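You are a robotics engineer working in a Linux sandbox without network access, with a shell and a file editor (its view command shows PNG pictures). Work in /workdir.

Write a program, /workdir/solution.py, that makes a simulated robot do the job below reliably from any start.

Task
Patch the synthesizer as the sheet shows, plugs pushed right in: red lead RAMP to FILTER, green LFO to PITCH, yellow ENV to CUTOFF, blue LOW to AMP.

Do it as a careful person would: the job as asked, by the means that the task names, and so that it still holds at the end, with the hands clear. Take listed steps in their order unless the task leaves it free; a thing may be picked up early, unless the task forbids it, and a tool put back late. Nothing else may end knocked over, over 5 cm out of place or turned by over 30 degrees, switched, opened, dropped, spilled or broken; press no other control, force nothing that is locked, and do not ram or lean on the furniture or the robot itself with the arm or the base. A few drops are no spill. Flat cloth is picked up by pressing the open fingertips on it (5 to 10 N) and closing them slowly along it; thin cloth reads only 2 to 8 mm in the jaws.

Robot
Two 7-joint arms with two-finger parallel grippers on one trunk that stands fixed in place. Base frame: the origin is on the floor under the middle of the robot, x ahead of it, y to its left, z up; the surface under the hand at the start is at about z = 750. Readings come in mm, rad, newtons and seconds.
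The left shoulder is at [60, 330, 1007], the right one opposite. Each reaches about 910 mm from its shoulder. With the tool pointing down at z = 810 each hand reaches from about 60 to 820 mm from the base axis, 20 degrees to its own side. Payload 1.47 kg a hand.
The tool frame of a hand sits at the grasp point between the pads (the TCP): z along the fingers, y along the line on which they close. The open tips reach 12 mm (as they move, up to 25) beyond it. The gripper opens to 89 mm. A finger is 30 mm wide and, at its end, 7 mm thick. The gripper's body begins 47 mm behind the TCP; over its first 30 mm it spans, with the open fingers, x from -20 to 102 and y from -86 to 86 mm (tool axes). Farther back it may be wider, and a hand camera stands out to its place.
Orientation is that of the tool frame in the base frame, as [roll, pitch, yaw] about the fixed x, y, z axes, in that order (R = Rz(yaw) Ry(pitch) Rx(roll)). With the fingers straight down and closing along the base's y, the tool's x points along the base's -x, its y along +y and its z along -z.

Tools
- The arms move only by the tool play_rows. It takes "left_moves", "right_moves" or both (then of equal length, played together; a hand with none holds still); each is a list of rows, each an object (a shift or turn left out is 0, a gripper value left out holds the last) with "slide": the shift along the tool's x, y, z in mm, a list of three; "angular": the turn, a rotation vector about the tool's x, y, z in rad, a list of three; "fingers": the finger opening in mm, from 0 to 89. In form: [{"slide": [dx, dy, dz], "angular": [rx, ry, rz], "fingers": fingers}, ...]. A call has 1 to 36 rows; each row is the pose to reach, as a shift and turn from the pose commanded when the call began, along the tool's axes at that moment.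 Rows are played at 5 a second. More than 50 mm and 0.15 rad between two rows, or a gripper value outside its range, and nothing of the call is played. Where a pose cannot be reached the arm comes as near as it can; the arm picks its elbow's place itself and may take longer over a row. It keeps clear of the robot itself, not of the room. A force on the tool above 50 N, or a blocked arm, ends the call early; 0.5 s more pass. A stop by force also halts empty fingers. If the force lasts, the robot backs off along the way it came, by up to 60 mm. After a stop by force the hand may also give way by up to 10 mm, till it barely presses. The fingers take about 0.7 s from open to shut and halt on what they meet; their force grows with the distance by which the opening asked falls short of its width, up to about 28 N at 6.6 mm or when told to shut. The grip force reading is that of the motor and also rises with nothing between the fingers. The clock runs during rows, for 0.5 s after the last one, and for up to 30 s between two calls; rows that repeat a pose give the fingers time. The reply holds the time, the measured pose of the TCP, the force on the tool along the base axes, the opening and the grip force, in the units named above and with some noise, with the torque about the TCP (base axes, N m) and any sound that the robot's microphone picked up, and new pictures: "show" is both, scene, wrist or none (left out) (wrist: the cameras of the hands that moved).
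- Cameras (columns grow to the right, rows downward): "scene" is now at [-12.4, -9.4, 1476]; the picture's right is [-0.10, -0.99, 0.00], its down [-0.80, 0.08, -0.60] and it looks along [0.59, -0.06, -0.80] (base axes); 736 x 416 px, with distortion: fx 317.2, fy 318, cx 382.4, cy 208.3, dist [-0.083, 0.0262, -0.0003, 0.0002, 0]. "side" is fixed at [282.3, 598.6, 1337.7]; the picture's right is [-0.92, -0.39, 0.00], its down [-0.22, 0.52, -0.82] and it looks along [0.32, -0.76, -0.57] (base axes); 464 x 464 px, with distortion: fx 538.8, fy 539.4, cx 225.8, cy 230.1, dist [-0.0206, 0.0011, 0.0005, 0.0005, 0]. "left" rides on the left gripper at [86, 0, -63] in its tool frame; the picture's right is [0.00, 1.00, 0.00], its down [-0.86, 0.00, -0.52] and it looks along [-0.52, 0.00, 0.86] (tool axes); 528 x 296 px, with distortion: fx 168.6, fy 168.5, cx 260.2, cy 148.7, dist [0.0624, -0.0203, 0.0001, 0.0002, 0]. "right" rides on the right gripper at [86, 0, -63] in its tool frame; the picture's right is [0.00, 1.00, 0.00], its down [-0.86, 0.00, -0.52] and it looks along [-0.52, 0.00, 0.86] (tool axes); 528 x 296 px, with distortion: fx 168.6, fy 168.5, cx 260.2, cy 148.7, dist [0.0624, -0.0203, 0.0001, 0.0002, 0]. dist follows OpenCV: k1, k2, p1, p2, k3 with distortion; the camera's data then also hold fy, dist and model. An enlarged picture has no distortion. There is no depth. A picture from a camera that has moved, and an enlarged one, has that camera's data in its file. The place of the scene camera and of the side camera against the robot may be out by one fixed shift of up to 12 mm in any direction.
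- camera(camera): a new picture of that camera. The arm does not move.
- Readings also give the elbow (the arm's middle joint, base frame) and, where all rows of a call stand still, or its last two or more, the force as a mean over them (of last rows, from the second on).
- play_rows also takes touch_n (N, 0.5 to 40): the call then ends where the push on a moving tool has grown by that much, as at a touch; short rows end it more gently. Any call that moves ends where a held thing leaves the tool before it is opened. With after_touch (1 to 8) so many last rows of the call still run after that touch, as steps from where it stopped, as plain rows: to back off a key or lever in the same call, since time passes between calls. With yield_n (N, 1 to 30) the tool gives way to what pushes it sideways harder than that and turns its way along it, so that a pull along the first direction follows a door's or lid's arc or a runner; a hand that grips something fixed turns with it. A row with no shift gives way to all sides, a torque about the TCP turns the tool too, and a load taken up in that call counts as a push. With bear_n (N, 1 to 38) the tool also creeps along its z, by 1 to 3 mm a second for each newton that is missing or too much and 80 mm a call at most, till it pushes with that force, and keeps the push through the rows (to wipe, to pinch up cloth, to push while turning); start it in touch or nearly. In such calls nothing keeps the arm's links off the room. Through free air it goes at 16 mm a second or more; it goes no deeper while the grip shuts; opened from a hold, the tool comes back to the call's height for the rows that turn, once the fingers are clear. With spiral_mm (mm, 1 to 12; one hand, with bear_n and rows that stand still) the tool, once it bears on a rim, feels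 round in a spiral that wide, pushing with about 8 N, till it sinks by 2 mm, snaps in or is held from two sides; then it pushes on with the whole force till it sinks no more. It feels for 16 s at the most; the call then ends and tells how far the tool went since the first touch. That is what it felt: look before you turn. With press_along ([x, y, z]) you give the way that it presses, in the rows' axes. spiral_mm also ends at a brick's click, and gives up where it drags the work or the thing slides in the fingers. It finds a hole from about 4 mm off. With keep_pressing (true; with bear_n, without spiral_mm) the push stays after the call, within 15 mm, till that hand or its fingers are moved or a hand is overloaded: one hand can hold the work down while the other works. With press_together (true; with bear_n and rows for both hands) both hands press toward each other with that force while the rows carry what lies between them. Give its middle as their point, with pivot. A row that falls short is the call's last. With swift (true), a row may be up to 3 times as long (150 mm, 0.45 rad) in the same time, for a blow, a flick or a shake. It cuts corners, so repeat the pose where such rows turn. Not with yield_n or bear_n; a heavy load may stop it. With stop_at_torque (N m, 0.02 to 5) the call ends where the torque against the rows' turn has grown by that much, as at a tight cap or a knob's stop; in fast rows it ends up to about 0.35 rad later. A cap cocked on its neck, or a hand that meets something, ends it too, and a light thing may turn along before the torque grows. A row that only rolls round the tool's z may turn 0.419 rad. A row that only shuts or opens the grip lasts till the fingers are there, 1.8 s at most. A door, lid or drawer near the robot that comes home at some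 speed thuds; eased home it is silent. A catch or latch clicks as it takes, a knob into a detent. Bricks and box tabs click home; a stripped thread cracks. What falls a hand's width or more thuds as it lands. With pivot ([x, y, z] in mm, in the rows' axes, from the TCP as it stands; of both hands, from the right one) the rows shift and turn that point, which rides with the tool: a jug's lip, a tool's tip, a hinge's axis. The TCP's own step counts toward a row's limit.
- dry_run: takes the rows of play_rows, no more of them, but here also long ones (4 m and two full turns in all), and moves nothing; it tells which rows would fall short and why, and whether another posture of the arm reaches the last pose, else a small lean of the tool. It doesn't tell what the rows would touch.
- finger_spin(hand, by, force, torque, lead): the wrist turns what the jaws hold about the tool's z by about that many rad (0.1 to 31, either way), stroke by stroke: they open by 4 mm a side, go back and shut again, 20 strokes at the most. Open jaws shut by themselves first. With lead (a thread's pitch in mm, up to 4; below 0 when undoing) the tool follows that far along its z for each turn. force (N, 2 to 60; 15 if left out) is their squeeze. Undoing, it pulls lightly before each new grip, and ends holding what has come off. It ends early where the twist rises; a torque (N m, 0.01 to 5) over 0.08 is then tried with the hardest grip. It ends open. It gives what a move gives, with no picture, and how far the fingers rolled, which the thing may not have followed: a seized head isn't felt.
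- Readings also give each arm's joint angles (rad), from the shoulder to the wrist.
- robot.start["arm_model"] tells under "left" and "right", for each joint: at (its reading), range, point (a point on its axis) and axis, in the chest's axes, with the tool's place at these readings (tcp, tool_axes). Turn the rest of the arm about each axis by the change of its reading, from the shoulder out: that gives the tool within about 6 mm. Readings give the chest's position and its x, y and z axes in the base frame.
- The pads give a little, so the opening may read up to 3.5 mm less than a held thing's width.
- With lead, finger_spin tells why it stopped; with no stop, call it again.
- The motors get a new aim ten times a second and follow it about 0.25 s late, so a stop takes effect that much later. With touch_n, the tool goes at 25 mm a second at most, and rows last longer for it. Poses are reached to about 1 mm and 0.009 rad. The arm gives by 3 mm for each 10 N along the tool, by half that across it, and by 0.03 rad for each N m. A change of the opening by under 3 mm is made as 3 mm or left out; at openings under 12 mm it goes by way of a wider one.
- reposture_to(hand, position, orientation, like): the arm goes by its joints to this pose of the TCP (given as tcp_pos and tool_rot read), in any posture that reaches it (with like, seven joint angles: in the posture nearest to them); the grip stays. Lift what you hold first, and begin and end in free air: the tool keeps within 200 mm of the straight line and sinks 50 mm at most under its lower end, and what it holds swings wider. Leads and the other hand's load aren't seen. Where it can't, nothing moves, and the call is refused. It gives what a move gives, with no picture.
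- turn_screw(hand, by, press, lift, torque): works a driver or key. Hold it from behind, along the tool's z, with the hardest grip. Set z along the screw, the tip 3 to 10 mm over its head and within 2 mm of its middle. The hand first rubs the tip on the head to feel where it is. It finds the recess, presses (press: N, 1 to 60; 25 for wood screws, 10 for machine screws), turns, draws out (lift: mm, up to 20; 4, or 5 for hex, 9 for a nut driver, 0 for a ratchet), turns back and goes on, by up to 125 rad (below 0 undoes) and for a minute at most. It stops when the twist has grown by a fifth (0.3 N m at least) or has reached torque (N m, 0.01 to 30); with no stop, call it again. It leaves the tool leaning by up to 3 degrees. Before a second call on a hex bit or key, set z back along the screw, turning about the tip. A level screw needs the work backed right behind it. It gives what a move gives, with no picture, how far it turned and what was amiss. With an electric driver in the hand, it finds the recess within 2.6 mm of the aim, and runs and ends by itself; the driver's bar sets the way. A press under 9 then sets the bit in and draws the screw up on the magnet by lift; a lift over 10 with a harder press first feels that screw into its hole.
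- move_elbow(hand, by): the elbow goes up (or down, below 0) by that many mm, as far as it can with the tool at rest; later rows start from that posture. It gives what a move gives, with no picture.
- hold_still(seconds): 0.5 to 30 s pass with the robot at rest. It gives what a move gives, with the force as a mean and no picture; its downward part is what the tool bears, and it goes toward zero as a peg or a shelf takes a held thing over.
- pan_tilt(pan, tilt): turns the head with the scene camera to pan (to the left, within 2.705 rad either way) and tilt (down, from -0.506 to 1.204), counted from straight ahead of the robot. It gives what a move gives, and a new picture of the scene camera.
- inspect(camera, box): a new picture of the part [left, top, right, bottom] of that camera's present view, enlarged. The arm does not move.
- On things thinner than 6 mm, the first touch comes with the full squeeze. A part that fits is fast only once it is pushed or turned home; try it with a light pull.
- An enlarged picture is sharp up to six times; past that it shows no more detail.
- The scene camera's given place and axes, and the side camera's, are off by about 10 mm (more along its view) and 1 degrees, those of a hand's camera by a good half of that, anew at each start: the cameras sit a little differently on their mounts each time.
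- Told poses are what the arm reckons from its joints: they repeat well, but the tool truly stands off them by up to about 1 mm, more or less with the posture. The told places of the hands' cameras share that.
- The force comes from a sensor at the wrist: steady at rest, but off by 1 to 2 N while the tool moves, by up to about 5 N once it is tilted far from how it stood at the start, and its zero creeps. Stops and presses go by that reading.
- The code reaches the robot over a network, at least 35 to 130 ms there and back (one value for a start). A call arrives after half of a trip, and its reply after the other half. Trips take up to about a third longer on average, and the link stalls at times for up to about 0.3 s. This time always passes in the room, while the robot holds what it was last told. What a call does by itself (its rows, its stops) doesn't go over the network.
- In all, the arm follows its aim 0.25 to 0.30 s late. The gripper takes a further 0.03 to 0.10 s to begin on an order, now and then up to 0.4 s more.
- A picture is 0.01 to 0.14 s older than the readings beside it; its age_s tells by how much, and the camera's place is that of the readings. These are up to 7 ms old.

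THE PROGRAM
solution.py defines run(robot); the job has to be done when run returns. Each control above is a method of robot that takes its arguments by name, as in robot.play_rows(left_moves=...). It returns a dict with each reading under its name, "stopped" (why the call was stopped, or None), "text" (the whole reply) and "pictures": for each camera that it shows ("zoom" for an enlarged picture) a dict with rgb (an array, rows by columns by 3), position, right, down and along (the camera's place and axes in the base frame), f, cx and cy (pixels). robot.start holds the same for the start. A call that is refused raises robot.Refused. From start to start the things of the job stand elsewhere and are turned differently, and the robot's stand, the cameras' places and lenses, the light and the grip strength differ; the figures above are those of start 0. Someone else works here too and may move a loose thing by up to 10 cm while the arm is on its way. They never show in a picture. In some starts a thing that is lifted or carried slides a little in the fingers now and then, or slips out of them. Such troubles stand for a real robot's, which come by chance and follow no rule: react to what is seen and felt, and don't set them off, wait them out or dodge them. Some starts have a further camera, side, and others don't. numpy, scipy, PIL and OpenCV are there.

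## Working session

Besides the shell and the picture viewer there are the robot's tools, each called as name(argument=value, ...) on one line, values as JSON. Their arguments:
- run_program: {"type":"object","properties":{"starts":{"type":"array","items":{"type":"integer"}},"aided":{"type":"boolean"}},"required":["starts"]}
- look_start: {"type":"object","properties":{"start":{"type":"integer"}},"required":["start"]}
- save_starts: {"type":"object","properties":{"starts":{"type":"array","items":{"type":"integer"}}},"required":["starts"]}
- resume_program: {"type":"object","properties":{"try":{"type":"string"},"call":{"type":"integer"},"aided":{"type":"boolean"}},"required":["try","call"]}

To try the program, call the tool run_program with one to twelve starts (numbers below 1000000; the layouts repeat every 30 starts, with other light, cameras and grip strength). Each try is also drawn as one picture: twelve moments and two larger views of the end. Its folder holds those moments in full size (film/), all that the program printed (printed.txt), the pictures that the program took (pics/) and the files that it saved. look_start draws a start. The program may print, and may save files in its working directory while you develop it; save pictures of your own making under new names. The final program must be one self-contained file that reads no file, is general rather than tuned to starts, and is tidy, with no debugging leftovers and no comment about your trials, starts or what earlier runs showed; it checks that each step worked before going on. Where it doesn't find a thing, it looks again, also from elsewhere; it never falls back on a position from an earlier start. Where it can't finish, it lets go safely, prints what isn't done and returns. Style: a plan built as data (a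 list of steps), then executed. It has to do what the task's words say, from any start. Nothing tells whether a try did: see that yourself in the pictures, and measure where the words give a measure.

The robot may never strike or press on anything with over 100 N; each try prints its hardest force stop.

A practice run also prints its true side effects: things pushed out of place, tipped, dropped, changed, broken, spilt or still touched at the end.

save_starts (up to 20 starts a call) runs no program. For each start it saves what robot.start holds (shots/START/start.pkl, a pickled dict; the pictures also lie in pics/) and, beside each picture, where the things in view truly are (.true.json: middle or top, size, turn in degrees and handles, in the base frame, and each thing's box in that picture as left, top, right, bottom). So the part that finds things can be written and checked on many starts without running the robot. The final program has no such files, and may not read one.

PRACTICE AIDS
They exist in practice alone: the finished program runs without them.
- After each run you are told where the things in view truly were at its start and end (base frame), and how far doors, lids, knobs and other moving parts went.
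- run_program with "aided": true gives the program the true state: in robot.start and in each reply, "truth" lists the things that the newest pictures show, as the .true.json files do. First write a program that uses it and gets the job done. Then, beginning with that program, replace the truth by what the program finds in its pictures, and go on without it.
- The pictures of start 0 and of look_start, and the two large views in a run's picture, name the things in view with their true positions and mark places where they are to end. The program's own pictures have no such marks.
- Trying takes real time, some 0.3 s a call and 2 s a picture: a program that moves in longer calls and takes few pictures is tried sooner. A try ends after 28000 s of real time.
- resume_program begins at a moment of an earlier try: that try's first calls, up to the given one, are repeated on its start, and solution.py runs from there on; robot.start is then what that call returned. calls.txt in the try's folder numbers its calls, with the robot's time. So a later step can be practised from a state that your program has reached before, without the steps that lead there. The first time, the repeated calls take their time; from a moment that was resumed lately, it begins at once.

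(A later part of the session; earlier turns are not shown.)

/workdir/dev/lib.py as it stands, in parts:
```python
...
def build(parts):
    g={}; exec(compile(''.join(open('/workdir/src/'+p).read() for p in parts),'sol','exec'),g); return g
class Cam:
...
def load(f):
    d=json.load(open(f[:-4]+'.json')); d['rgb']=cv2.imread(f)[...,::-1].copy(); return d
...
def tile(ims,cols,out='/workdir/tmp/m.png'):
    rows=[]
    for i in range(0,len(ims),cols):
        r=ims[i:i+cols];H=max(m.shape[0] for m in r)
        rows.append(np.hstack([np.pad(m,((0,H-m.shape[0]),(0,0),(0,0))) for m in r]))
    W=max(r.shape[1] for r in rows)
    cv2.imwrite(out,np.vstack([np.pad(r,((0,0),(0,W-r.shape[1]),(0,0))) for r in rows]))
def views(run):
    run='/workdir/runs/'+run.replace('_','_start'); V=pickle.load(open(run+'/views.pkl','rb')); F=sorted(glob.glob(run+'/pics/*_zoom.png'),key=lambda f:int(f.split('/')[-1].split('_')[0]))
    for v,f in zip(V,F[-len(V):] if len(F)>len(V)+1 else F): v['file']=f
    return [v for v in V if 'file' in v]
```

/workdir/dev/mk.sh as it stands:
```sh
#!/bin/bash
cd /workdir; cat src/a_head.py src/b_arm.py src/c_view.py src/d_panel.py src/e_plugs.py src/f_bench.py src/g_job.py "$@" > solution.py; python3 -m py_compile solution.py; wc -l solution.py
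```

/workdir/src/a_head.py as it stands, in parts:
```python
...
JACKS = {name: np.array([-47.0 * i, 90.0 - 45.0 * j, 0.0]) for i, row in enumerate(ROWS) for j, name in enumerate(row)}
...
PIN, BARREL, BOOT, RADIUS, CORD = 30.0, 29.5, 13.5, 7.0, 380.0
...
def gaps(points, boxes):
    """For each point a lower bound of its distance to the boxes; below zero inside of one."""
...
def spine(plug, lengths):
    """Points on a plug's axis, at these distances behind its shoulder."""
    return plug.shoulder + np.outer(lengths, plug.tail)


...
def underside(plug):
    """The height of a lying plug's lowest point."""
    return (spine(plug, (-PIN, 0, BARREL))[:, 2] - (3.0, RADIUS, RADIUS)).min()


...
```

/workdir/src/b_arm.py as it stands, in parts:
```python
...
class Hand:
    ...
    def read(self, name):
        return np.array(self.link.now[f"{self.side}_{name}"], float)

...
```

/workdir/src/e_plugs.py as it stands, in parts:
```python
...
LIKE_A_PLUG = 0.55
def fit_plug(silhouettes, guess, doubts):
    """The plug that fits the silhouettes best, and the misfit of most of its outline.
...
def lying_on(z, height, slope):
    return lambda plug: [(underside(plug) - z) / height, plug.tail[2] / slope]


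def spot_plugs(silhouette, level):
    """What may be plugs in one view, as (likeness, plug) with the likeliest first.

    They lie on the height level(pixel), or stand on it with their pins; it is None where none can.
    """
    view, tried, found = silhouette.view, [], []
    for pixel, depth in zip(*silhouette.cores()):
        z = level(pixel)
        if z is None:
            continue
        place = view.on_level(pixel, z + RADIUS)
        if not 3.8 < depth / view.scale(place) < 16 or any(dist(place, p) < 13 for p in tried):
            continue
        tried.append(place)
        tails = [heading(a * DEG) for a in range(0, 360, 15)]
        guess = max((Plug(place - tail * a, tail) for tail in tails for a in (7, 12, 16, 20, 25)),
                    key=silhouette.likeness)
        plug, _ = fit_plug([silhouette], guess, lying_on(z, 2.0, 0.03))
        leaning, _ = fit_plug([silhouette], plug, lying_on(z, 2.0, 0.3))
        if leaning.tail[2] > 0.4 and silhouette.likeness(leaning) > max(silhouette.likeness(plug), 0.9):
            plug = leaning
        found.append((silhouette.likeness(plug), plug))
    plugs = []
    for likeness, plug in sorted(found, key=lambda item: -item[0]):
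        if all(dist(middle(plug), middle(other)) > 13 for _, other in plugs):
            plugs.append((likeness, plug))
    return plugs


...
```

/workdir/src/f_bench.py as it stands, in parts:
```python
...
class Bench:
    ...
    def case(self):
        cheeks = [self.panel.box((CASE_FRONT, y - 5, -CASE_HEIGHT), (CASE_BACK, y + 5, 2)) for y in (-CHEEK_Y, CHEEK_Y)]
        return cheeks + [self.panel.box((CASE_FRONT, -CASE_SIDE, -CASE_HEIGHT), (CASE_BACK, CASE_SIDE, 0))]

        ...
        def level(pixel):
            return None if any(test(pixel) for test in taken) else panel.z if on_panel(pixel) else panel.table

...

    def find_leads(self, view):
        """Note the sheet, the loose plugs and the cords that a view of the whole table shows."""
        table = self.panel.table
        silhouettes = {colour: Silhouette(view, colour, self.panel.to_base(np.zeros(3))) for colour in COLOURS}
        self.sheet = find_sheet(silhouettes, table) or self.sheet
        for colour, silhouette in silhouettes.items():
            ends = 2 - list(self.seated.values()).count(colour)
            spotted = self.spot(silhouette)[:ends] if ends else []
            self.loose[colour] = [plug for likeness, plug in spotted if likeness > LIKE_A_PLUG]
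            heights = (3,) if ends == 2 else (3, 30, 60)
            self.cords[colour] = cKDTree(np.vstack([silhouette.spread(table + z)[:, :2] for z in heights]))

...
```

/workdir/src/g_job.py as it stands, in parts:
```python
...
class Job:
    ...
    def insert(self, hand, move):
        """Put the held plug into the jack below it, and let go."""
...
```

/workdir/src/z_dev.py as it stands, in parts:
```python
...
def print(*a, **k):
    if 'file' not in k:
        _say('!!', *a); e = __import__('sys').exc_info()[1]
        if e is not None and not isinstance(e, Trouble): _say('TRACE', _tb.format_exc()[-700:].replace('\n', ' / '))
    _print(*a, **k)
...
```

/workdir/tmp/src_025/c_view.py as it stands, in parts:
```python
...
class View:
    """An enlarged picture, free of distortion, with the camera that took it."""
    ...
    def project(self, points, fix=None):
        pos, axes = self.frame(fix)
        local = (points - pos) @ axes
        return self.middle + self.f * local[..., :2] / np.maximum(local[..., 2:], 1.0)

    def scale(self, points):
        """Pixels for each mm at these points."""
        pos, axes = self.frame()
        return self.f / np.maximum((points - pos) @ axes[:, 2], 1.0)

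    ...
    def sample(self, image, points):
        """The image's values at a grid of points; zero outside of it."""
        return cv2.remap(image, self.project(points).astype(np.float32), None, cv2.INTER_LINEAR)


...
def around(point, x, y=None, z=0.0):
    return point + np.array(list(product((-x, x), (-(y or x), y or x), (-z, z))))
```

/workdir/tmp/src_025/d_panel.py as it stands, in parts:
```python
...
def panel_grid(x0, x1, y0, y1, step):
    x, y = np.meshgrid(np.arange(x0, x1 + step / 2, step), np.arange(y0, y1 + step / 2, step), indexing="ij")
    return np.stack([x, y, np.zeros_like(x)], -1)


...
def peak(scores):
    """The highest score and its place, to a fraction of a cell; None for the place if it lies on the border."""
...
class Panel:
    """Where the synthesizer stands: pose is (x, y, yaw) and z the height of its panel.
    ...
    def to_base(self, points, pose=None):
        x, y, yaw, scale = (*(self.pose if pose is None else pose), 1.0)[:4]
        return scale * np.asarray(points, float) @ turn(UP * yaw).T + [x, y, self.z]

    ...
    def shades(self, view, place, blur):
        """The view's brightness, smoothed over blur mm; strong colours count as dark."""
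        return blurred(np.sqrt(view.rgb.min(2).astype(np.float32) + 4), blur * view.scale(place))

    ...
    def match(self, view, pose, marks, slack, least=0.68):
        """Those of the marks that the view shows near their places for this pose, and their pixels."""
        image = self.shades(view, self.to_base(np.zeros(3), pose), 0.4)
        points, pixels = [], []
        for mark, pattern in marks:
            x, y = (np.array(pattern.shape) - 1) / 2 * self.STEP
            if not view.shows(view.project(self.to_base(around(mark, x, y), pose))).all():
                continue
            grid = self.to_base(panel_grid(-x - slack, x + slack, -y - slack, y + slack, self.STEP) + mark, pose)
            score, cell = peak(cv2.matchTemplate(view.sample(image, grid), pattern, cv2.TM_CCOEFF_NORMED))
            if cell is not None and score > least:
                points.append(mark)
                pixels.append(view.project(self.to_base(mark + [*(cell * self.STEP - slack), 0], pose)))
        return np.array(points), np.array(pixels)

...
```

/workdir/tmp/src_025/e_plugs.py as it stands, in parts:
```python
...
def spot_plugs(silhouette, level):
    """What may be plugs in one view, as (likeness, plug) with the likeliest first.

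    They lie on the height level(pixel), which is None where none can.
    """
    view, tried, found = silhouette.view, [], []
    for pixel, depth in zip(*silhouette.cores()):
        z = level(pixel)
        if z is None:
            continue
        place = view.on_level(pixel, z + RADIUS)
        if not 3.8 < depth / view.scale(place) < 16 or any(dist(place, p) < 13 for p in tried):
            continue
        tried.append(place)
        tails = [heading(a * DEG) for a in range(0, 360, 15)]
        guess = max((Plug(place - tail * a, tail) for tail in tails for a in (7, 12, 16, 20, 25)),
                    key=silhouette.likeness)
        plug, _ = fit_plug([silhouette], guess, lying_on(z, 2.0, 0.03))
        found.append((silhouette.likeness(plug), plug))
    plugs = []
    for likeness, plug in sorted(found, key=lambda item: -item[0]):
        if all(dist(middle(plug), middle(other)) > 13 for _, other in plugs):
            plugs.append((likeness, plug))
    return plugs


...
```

```bash
cd /workdir; python3 - <<'E'
def sub(f,a,b):
    s=open(f).read(); assert s.count(a)==1,(f,a,s.count(a)); open(f,'w').write(s.replace(a,b))
sub('src/e_plugs.py','''        leaning, _ = fit_plug([silhouette], plug, lying_on(z, 2.0, 0.3))
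        if leaning.tail[2] > 0.4 and silhouette.likeness(leaning) > max(silhouette.likeness(plug), 0.9):
            plug = leaning
''','')
sub('src/e_plugs.py','They lie on the height level(pixel), or stand on it with their pins; it is None where none can.','They lie on the height level(pixel), which is None where none can.')
sub('src/f_bench.py','''    def find_leads(self, view):''','''    def propped(self, silhouette, plug):
        """A plug on the table that has no room to lie flat stands on its pin, held up by its cord."""
        if underside(plug) > self.panel.table + 20 or gaps(spine(plug, [BARREL + BOOT]), self.case())[0] > 5:
            return plug
        return max(plug, fit_plug([silhouette], plug, lying_on(self.panel.table, 2.0, 0.3))[0], key=silhouette.likeness)

    def find_leads(self, view):''')
sub('src/f_bench.py','''            self.loose[colour] = [plug for likeness, plug in spotted if likeness > LIKE_A_PLUG]
''','''            self.loose[colour] = [self.propped(silhouette, plug) if ends == 1 else plug
                                  for likeness, plug in spotted if likeness > LIKE_A_PLUG]
''')
E
time python3 tmp/reg.py '02[57]'; python3 tmp/v.py 3 1.0 027_51:61-70;  grep -B3 -A6 "FILTER jack is not" runs/027_start51/out.txt | cut -c1-200; sed -n '55,72p' runs/027_start51/calls.log | cut -c1-150
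```

```text
Counter({'ok': 1165, 'missed': 15, 'slope': 3}) [ 3.84  5.47 10.14]
   sl:025_21:516blue1/34 mi:025_21:550blue mi:025_21:599blue mi:025_21:734blue mi:025_5:457yellow mi:025_5:467yellow mi:025_5:476yellow mi:025_5:486yellow mi:025_5:495yellow mi:025_5:539yellow sl:027_51:75red1/26 mi:027_51:148green sl:027_51:338blue0/23 mi:027_51:431blue mi:027_51:464blue mi:027_51:499blue mi:027_51:533blue mi:027_51:553blue
[63 114]   jack None
[65 114]   jack None
[71 130]   put down [545.2 314.8 777.9]
[71 130] !! push a red plug into FILTER: the FILTER jack is not where it was
[76 140] survey [652.6  20.5  -0.7] 0 r531,308,12 r488,108,17 g501,211,19 g516,172,21 y508,-109,-15 y499,-151,-13 b742,-250,7 b737,-209,6
[76 140] ==  red FILTER RAMP
[76 140]   grasp left lean 9 (0.0, 28, 6.0) cost 0.0  [531.4 308.1 757.3] [ 9.8  2.  -0. ] err along/across/z [10.8 -0.8  0.3] yaw -0 slope 0/-0
[81 147]   grasp left lean 9 (0.0, 28, 6.0) cost 4.0  [519.9 305.6 757.2] [9.8 2.  0. ] err along/across/z [-0.9 -0.9  0.2] yaw -1 slope 0/0
[89 161]   shut 14.0 28.2 err along/across/z [-0.6 -0.6  0.3] yaw -0 slope 0/0 dz [-0.  0. -0.]
[93 182]   raised 4.0  [ 513.2  311.6 1206.8]
55 103.2 lay_out play_rows l [254.8, 173.4, 1189.5] F[-0.4, 0.4, -0.3] op 14.0 27.8 q[ 0.5 -1.   0.3  2.2 -0.2  1.5  0.9]    
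56 106.0 lay_out play_rows l [334.1, 131.9, 1075.4] F[-0.7, 0.2, -0.1] op 14.0 27.9 q[ 0.5 -0.8  0.3  2.5 -0.2  1.1  1. ]    
57 108.6 lay_out play_rows l [423.1, 84.9, 990.1] F[-0.7, 0.5, 0.0] op 13.7 27.8 q[ 0.3 -0.4  0.4  2.4 -0.4  0.7  1.2]    
58 111.5 carry reposture_to l [588.4, 59.1, 923.7] F[-2.2, -0.2, 0.1] op 13.7 27.9 q[ 0.2  0.6  0.7  2.1 -2.1  1.7  2.5]    
59 112.3 carry play_rows l [588.3, 59.0, 923.7] F[-2.1, 0.0, 0.0] op 13.7 28.3 q[ 0.2  0.6  0.7  2.1 -2.1  1.7  2.5]    
60 None aim inspect 
61 None aim inspect 
62 113.5 aim play_rows l [586.1, 65.5, 923.6] F[-1.9, 0.1, 0.3] op 13.7 28.3 q[ 0.2  0.6  0.7  2.1 -2.1  1.7  2.5]    
63 None aim inspect 
64 114.5 aim play_rows l [590.8, 52.3, 923.8] F[-2.1, 0.1, 0.2] op 13.7 28.4 q[ 0.2  0.6  0.7  2.1 -2.1  1.7  2.5]    
65 None aim inspect 
66 119.3 put_down reposture_to l [544.4, 314.8, 886.4] F[0.0, 0.1, -0.2] op 13.7 28.0 q[-0.5  0.2  0.5  2.1 -0.1  0.9  0.7]    
67 120.1 put_down play_rows l [544.3, 314.7, 886.4] F[0.0, 0.1, -0.2] op 13.7 28.0 q[-0.5  0.2  0.5  2.1 -0.1  0.9  0.7]    
68 123.2 put_down play_rows l [544.7, 315.5, 827.0] F[-0.2, 0.1, -0.1] op 13.7 28.5 q[-0.5  0.3  0.5  2.1 -0.2  0.8  0.8] {'touch_n': 4.0}   
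69 127.6 put_down play_rows l [545.1, 314.7, 776.8] F[-0.1, 0.1, 0.3] op 13.7 28.6 q[-0.4  0.4  0.4  2.1 -0.2  0.7  0.8] {'touch_n': 4.0}  stopped in 
70 128.6 put_down play_rows l [545.2, 314.8, 777.9] F[-0.1, 0.1, 0.1] op 13.7 27.7 q[-0.4  0.4  0.4  2.1 -0.2  0.7  0.8]    
71 130.2 put_down play_rows l [545.2, 314.8, 777.9] F[0.0, 0.1, 0.1] op 27.6 0.1 q[-0.4  0.4  0.4  2.1 -0.2  0.7  0.8]    
72 137.8 take_stock play_rows l [544.9, 315.0, 950.1] F[-0.1, 0.1, 0.0] op 27.6 0.1 q[-0.5  0.1  0.5  2.  -0.   1.1  0.7] {'touch_n': 4.0}   
real	1m2.217s
user	1m51.926s
sys	0m8.884s
```

View /workdir/tmp/m.png

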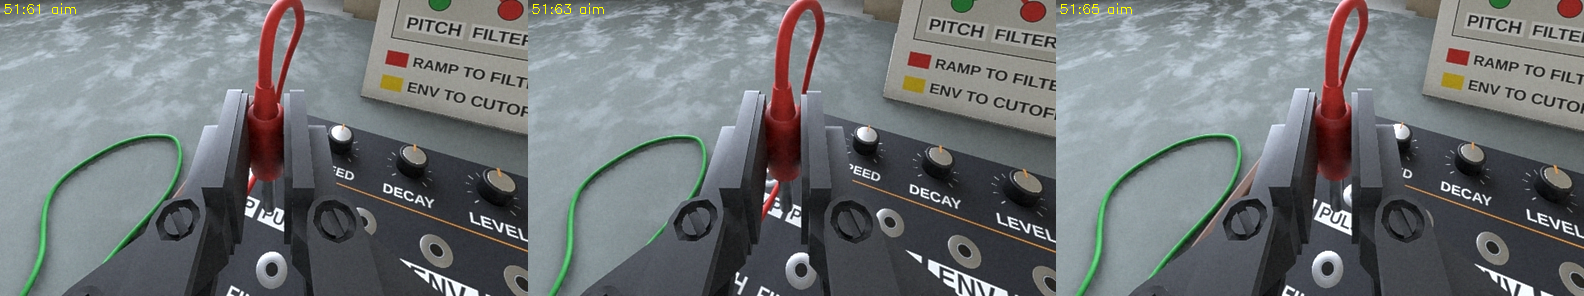

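```bash
cd /workdir; cat > tmp/jj.py <<'E'
import sys,os; sys.path.insert(0,'/workdir/dev')
from lib import *
G=build(['a_head.py','b_arm.py','c_view.py','d_panel.py','e_plugs.py','f_bench.py']); globals().update(G)
def mk(v):
    c=Cam(v['cam']); c.fix=v['fix']; return View(c,load(v['file']))
ims=[]
for v in views('027_51'):
    if v['n'] in (61,63,65):
        p=Panel(); p.pose,p.z=v['panel']; view=mk(v); J=JACKS['FILTER']
        print(view.size,view.project(p.to_base(around(J,10)))[::2].ravel())
        image=p.shades(view,p.to_base(np.zeros(3)),.4); grid=p.to_base(panel_grid(-16,16,-16,16,.5)+J); f=view.sample(image,grid)
        print(peak(cv2.matchTemplate(f,p.ring,cv2.TM_CCOEFF_NORMED)), view.scale(p.to_base(np.zeros(3))))
        ims.append(cv2.cvtColor(cv2.resize((f*15).astype(np.uint8),None,fx=4,fy=4),cv2.COLOR_GRAY2BGR))
ims.append(cv2.cvtColor(cv2.resize((p.ring*255).astype(np.uint8),None,fx=4,fy=4),cv2.COLOR_GRAY2BGR))
tile(ims,4)
E
python3 tmp/jj.py; cat tmp/j2.py
```

```text
[528 296] [284.56 295.96 252.07 279.26 296.77 257.35 266.65 243.5 ]
(np.float32(0.88198847), array([10.28, 16.37])) 1.505469961290412
[528 296] [286.83 296.05 253.95 279.4  297.83 257.58 267.39 243.78]
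(np.float32(0.779905), array([ 9.04, 16.93])) 1.4994707715967803
[528 296] [284.29 295.57 251.97 279.14 297.37 256.68 267.4  243.06]
(np.float32(0.8874558), array([10.46, 16.97])) 1.5099932496470752
import sys,re; sys.path.insert(0,'/workdir/dev')
from lib import *
G=build(['a_head.py','b_arm.py','c_view.py','d_panel.py','e_plugs.py','f_bench.py']); globals().update(G)
def mk(v):
    c=Cam(v['cam']); c.fix=v['fix']; return View(c,load(v['file']))
for run in sys.argv[1:]:
    log=open('/workdir/runs/'+run.replace('_','_start')+'/out.txt').read()
    steps=[(int(a),b) for a,b in re.findall(r'\[(\d+) \d+\] ==  \w+ (\w+)',log)]
    seen={int(a):b for a,b in re.findall(r'\[(\d+) \d+\]   jack (.*)',log)}
    for v in views(run):
        if v['tag']!='aim' or seen.get(v['n'])!='None': continue
        jack=[b for a,b in steps if a<v['n']][-1]; view=mk(v); p=Panel(); p.pose,p.z=v['panel']
        r=p.see_jack(view,jack)
        grid=p.to_base(around(JACKS[jack],16))
        print(run,v['n'],jack,None if r is None else r-p.to_base(JACKS[jack]),view.size,view.project(grid)[:,1].max().round(1))
```

View /workdir/tmp/m.png

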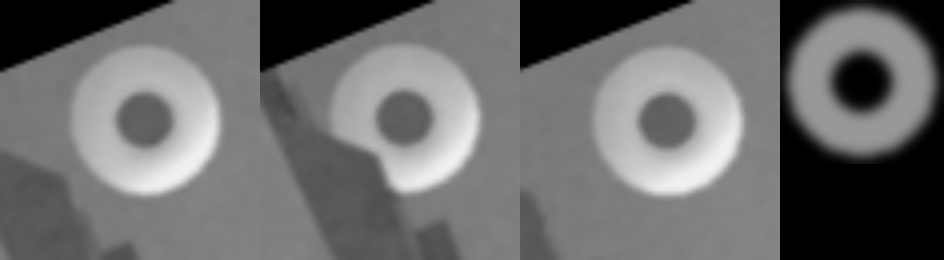

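```bash
cd /workdir; python3 - <<'E'
def sub(f,a,b):
    s=open(f).read(); assert s.count(a)==1,(f,a,s.count(a)); open(f,'w').write(s.replace(a,b))
sub('src/d_panel.py','view.project(self.to_base(around(mark, x, y), pose))','view.project(self.to_base(around(mark, x - 3, y - 3), pose))')
E
cp -r src tmp/src_028; dev/mk.sh src/z_dev.py; timeout 500 python3 dev/mock.py 0 21 2>&1 | tail -8 | cut -c1-200
```

```text
1851 solution.py
  PITCH  l [492. 207.] 21 lean 9  c4.5 ~1.6 lay 0 ~1.2 az -75 ~2.0 ~1.0
  LFO    l [425. 110.] 0 lean 9  c4.3 ~1.2 ~0.7 az 23 ~1.8 ~0.9
  CUTOFF r [ 497. -154.] -11 lean 9  c4.0 ~1.6 lay 0 ~0.9 az 90 ~1.9 ~0.9
  ENV    r [425. -25.] 0 lean 9  c4.3 ~1.7 ~1.3 az 75 ~2.0 ~1.3
  AMP    r [ 734. -210.] 7 lean -12  c12.0 RELOC ~1.5 lay 18 ~1.0 ~0.6 ~1.1
  AMP    r [ 562. -220.] 0 lean 9  c4.0 ~1.5 lay 0 ~0.9 az 90 ~0.7 ~1.3 ~0.8
  LOW    r [425. -70.] 0 lean 9  c4.0 ~1.6 ~1.2 az 97 ~2.2
  !! The synthesizer is patched. 16s
```

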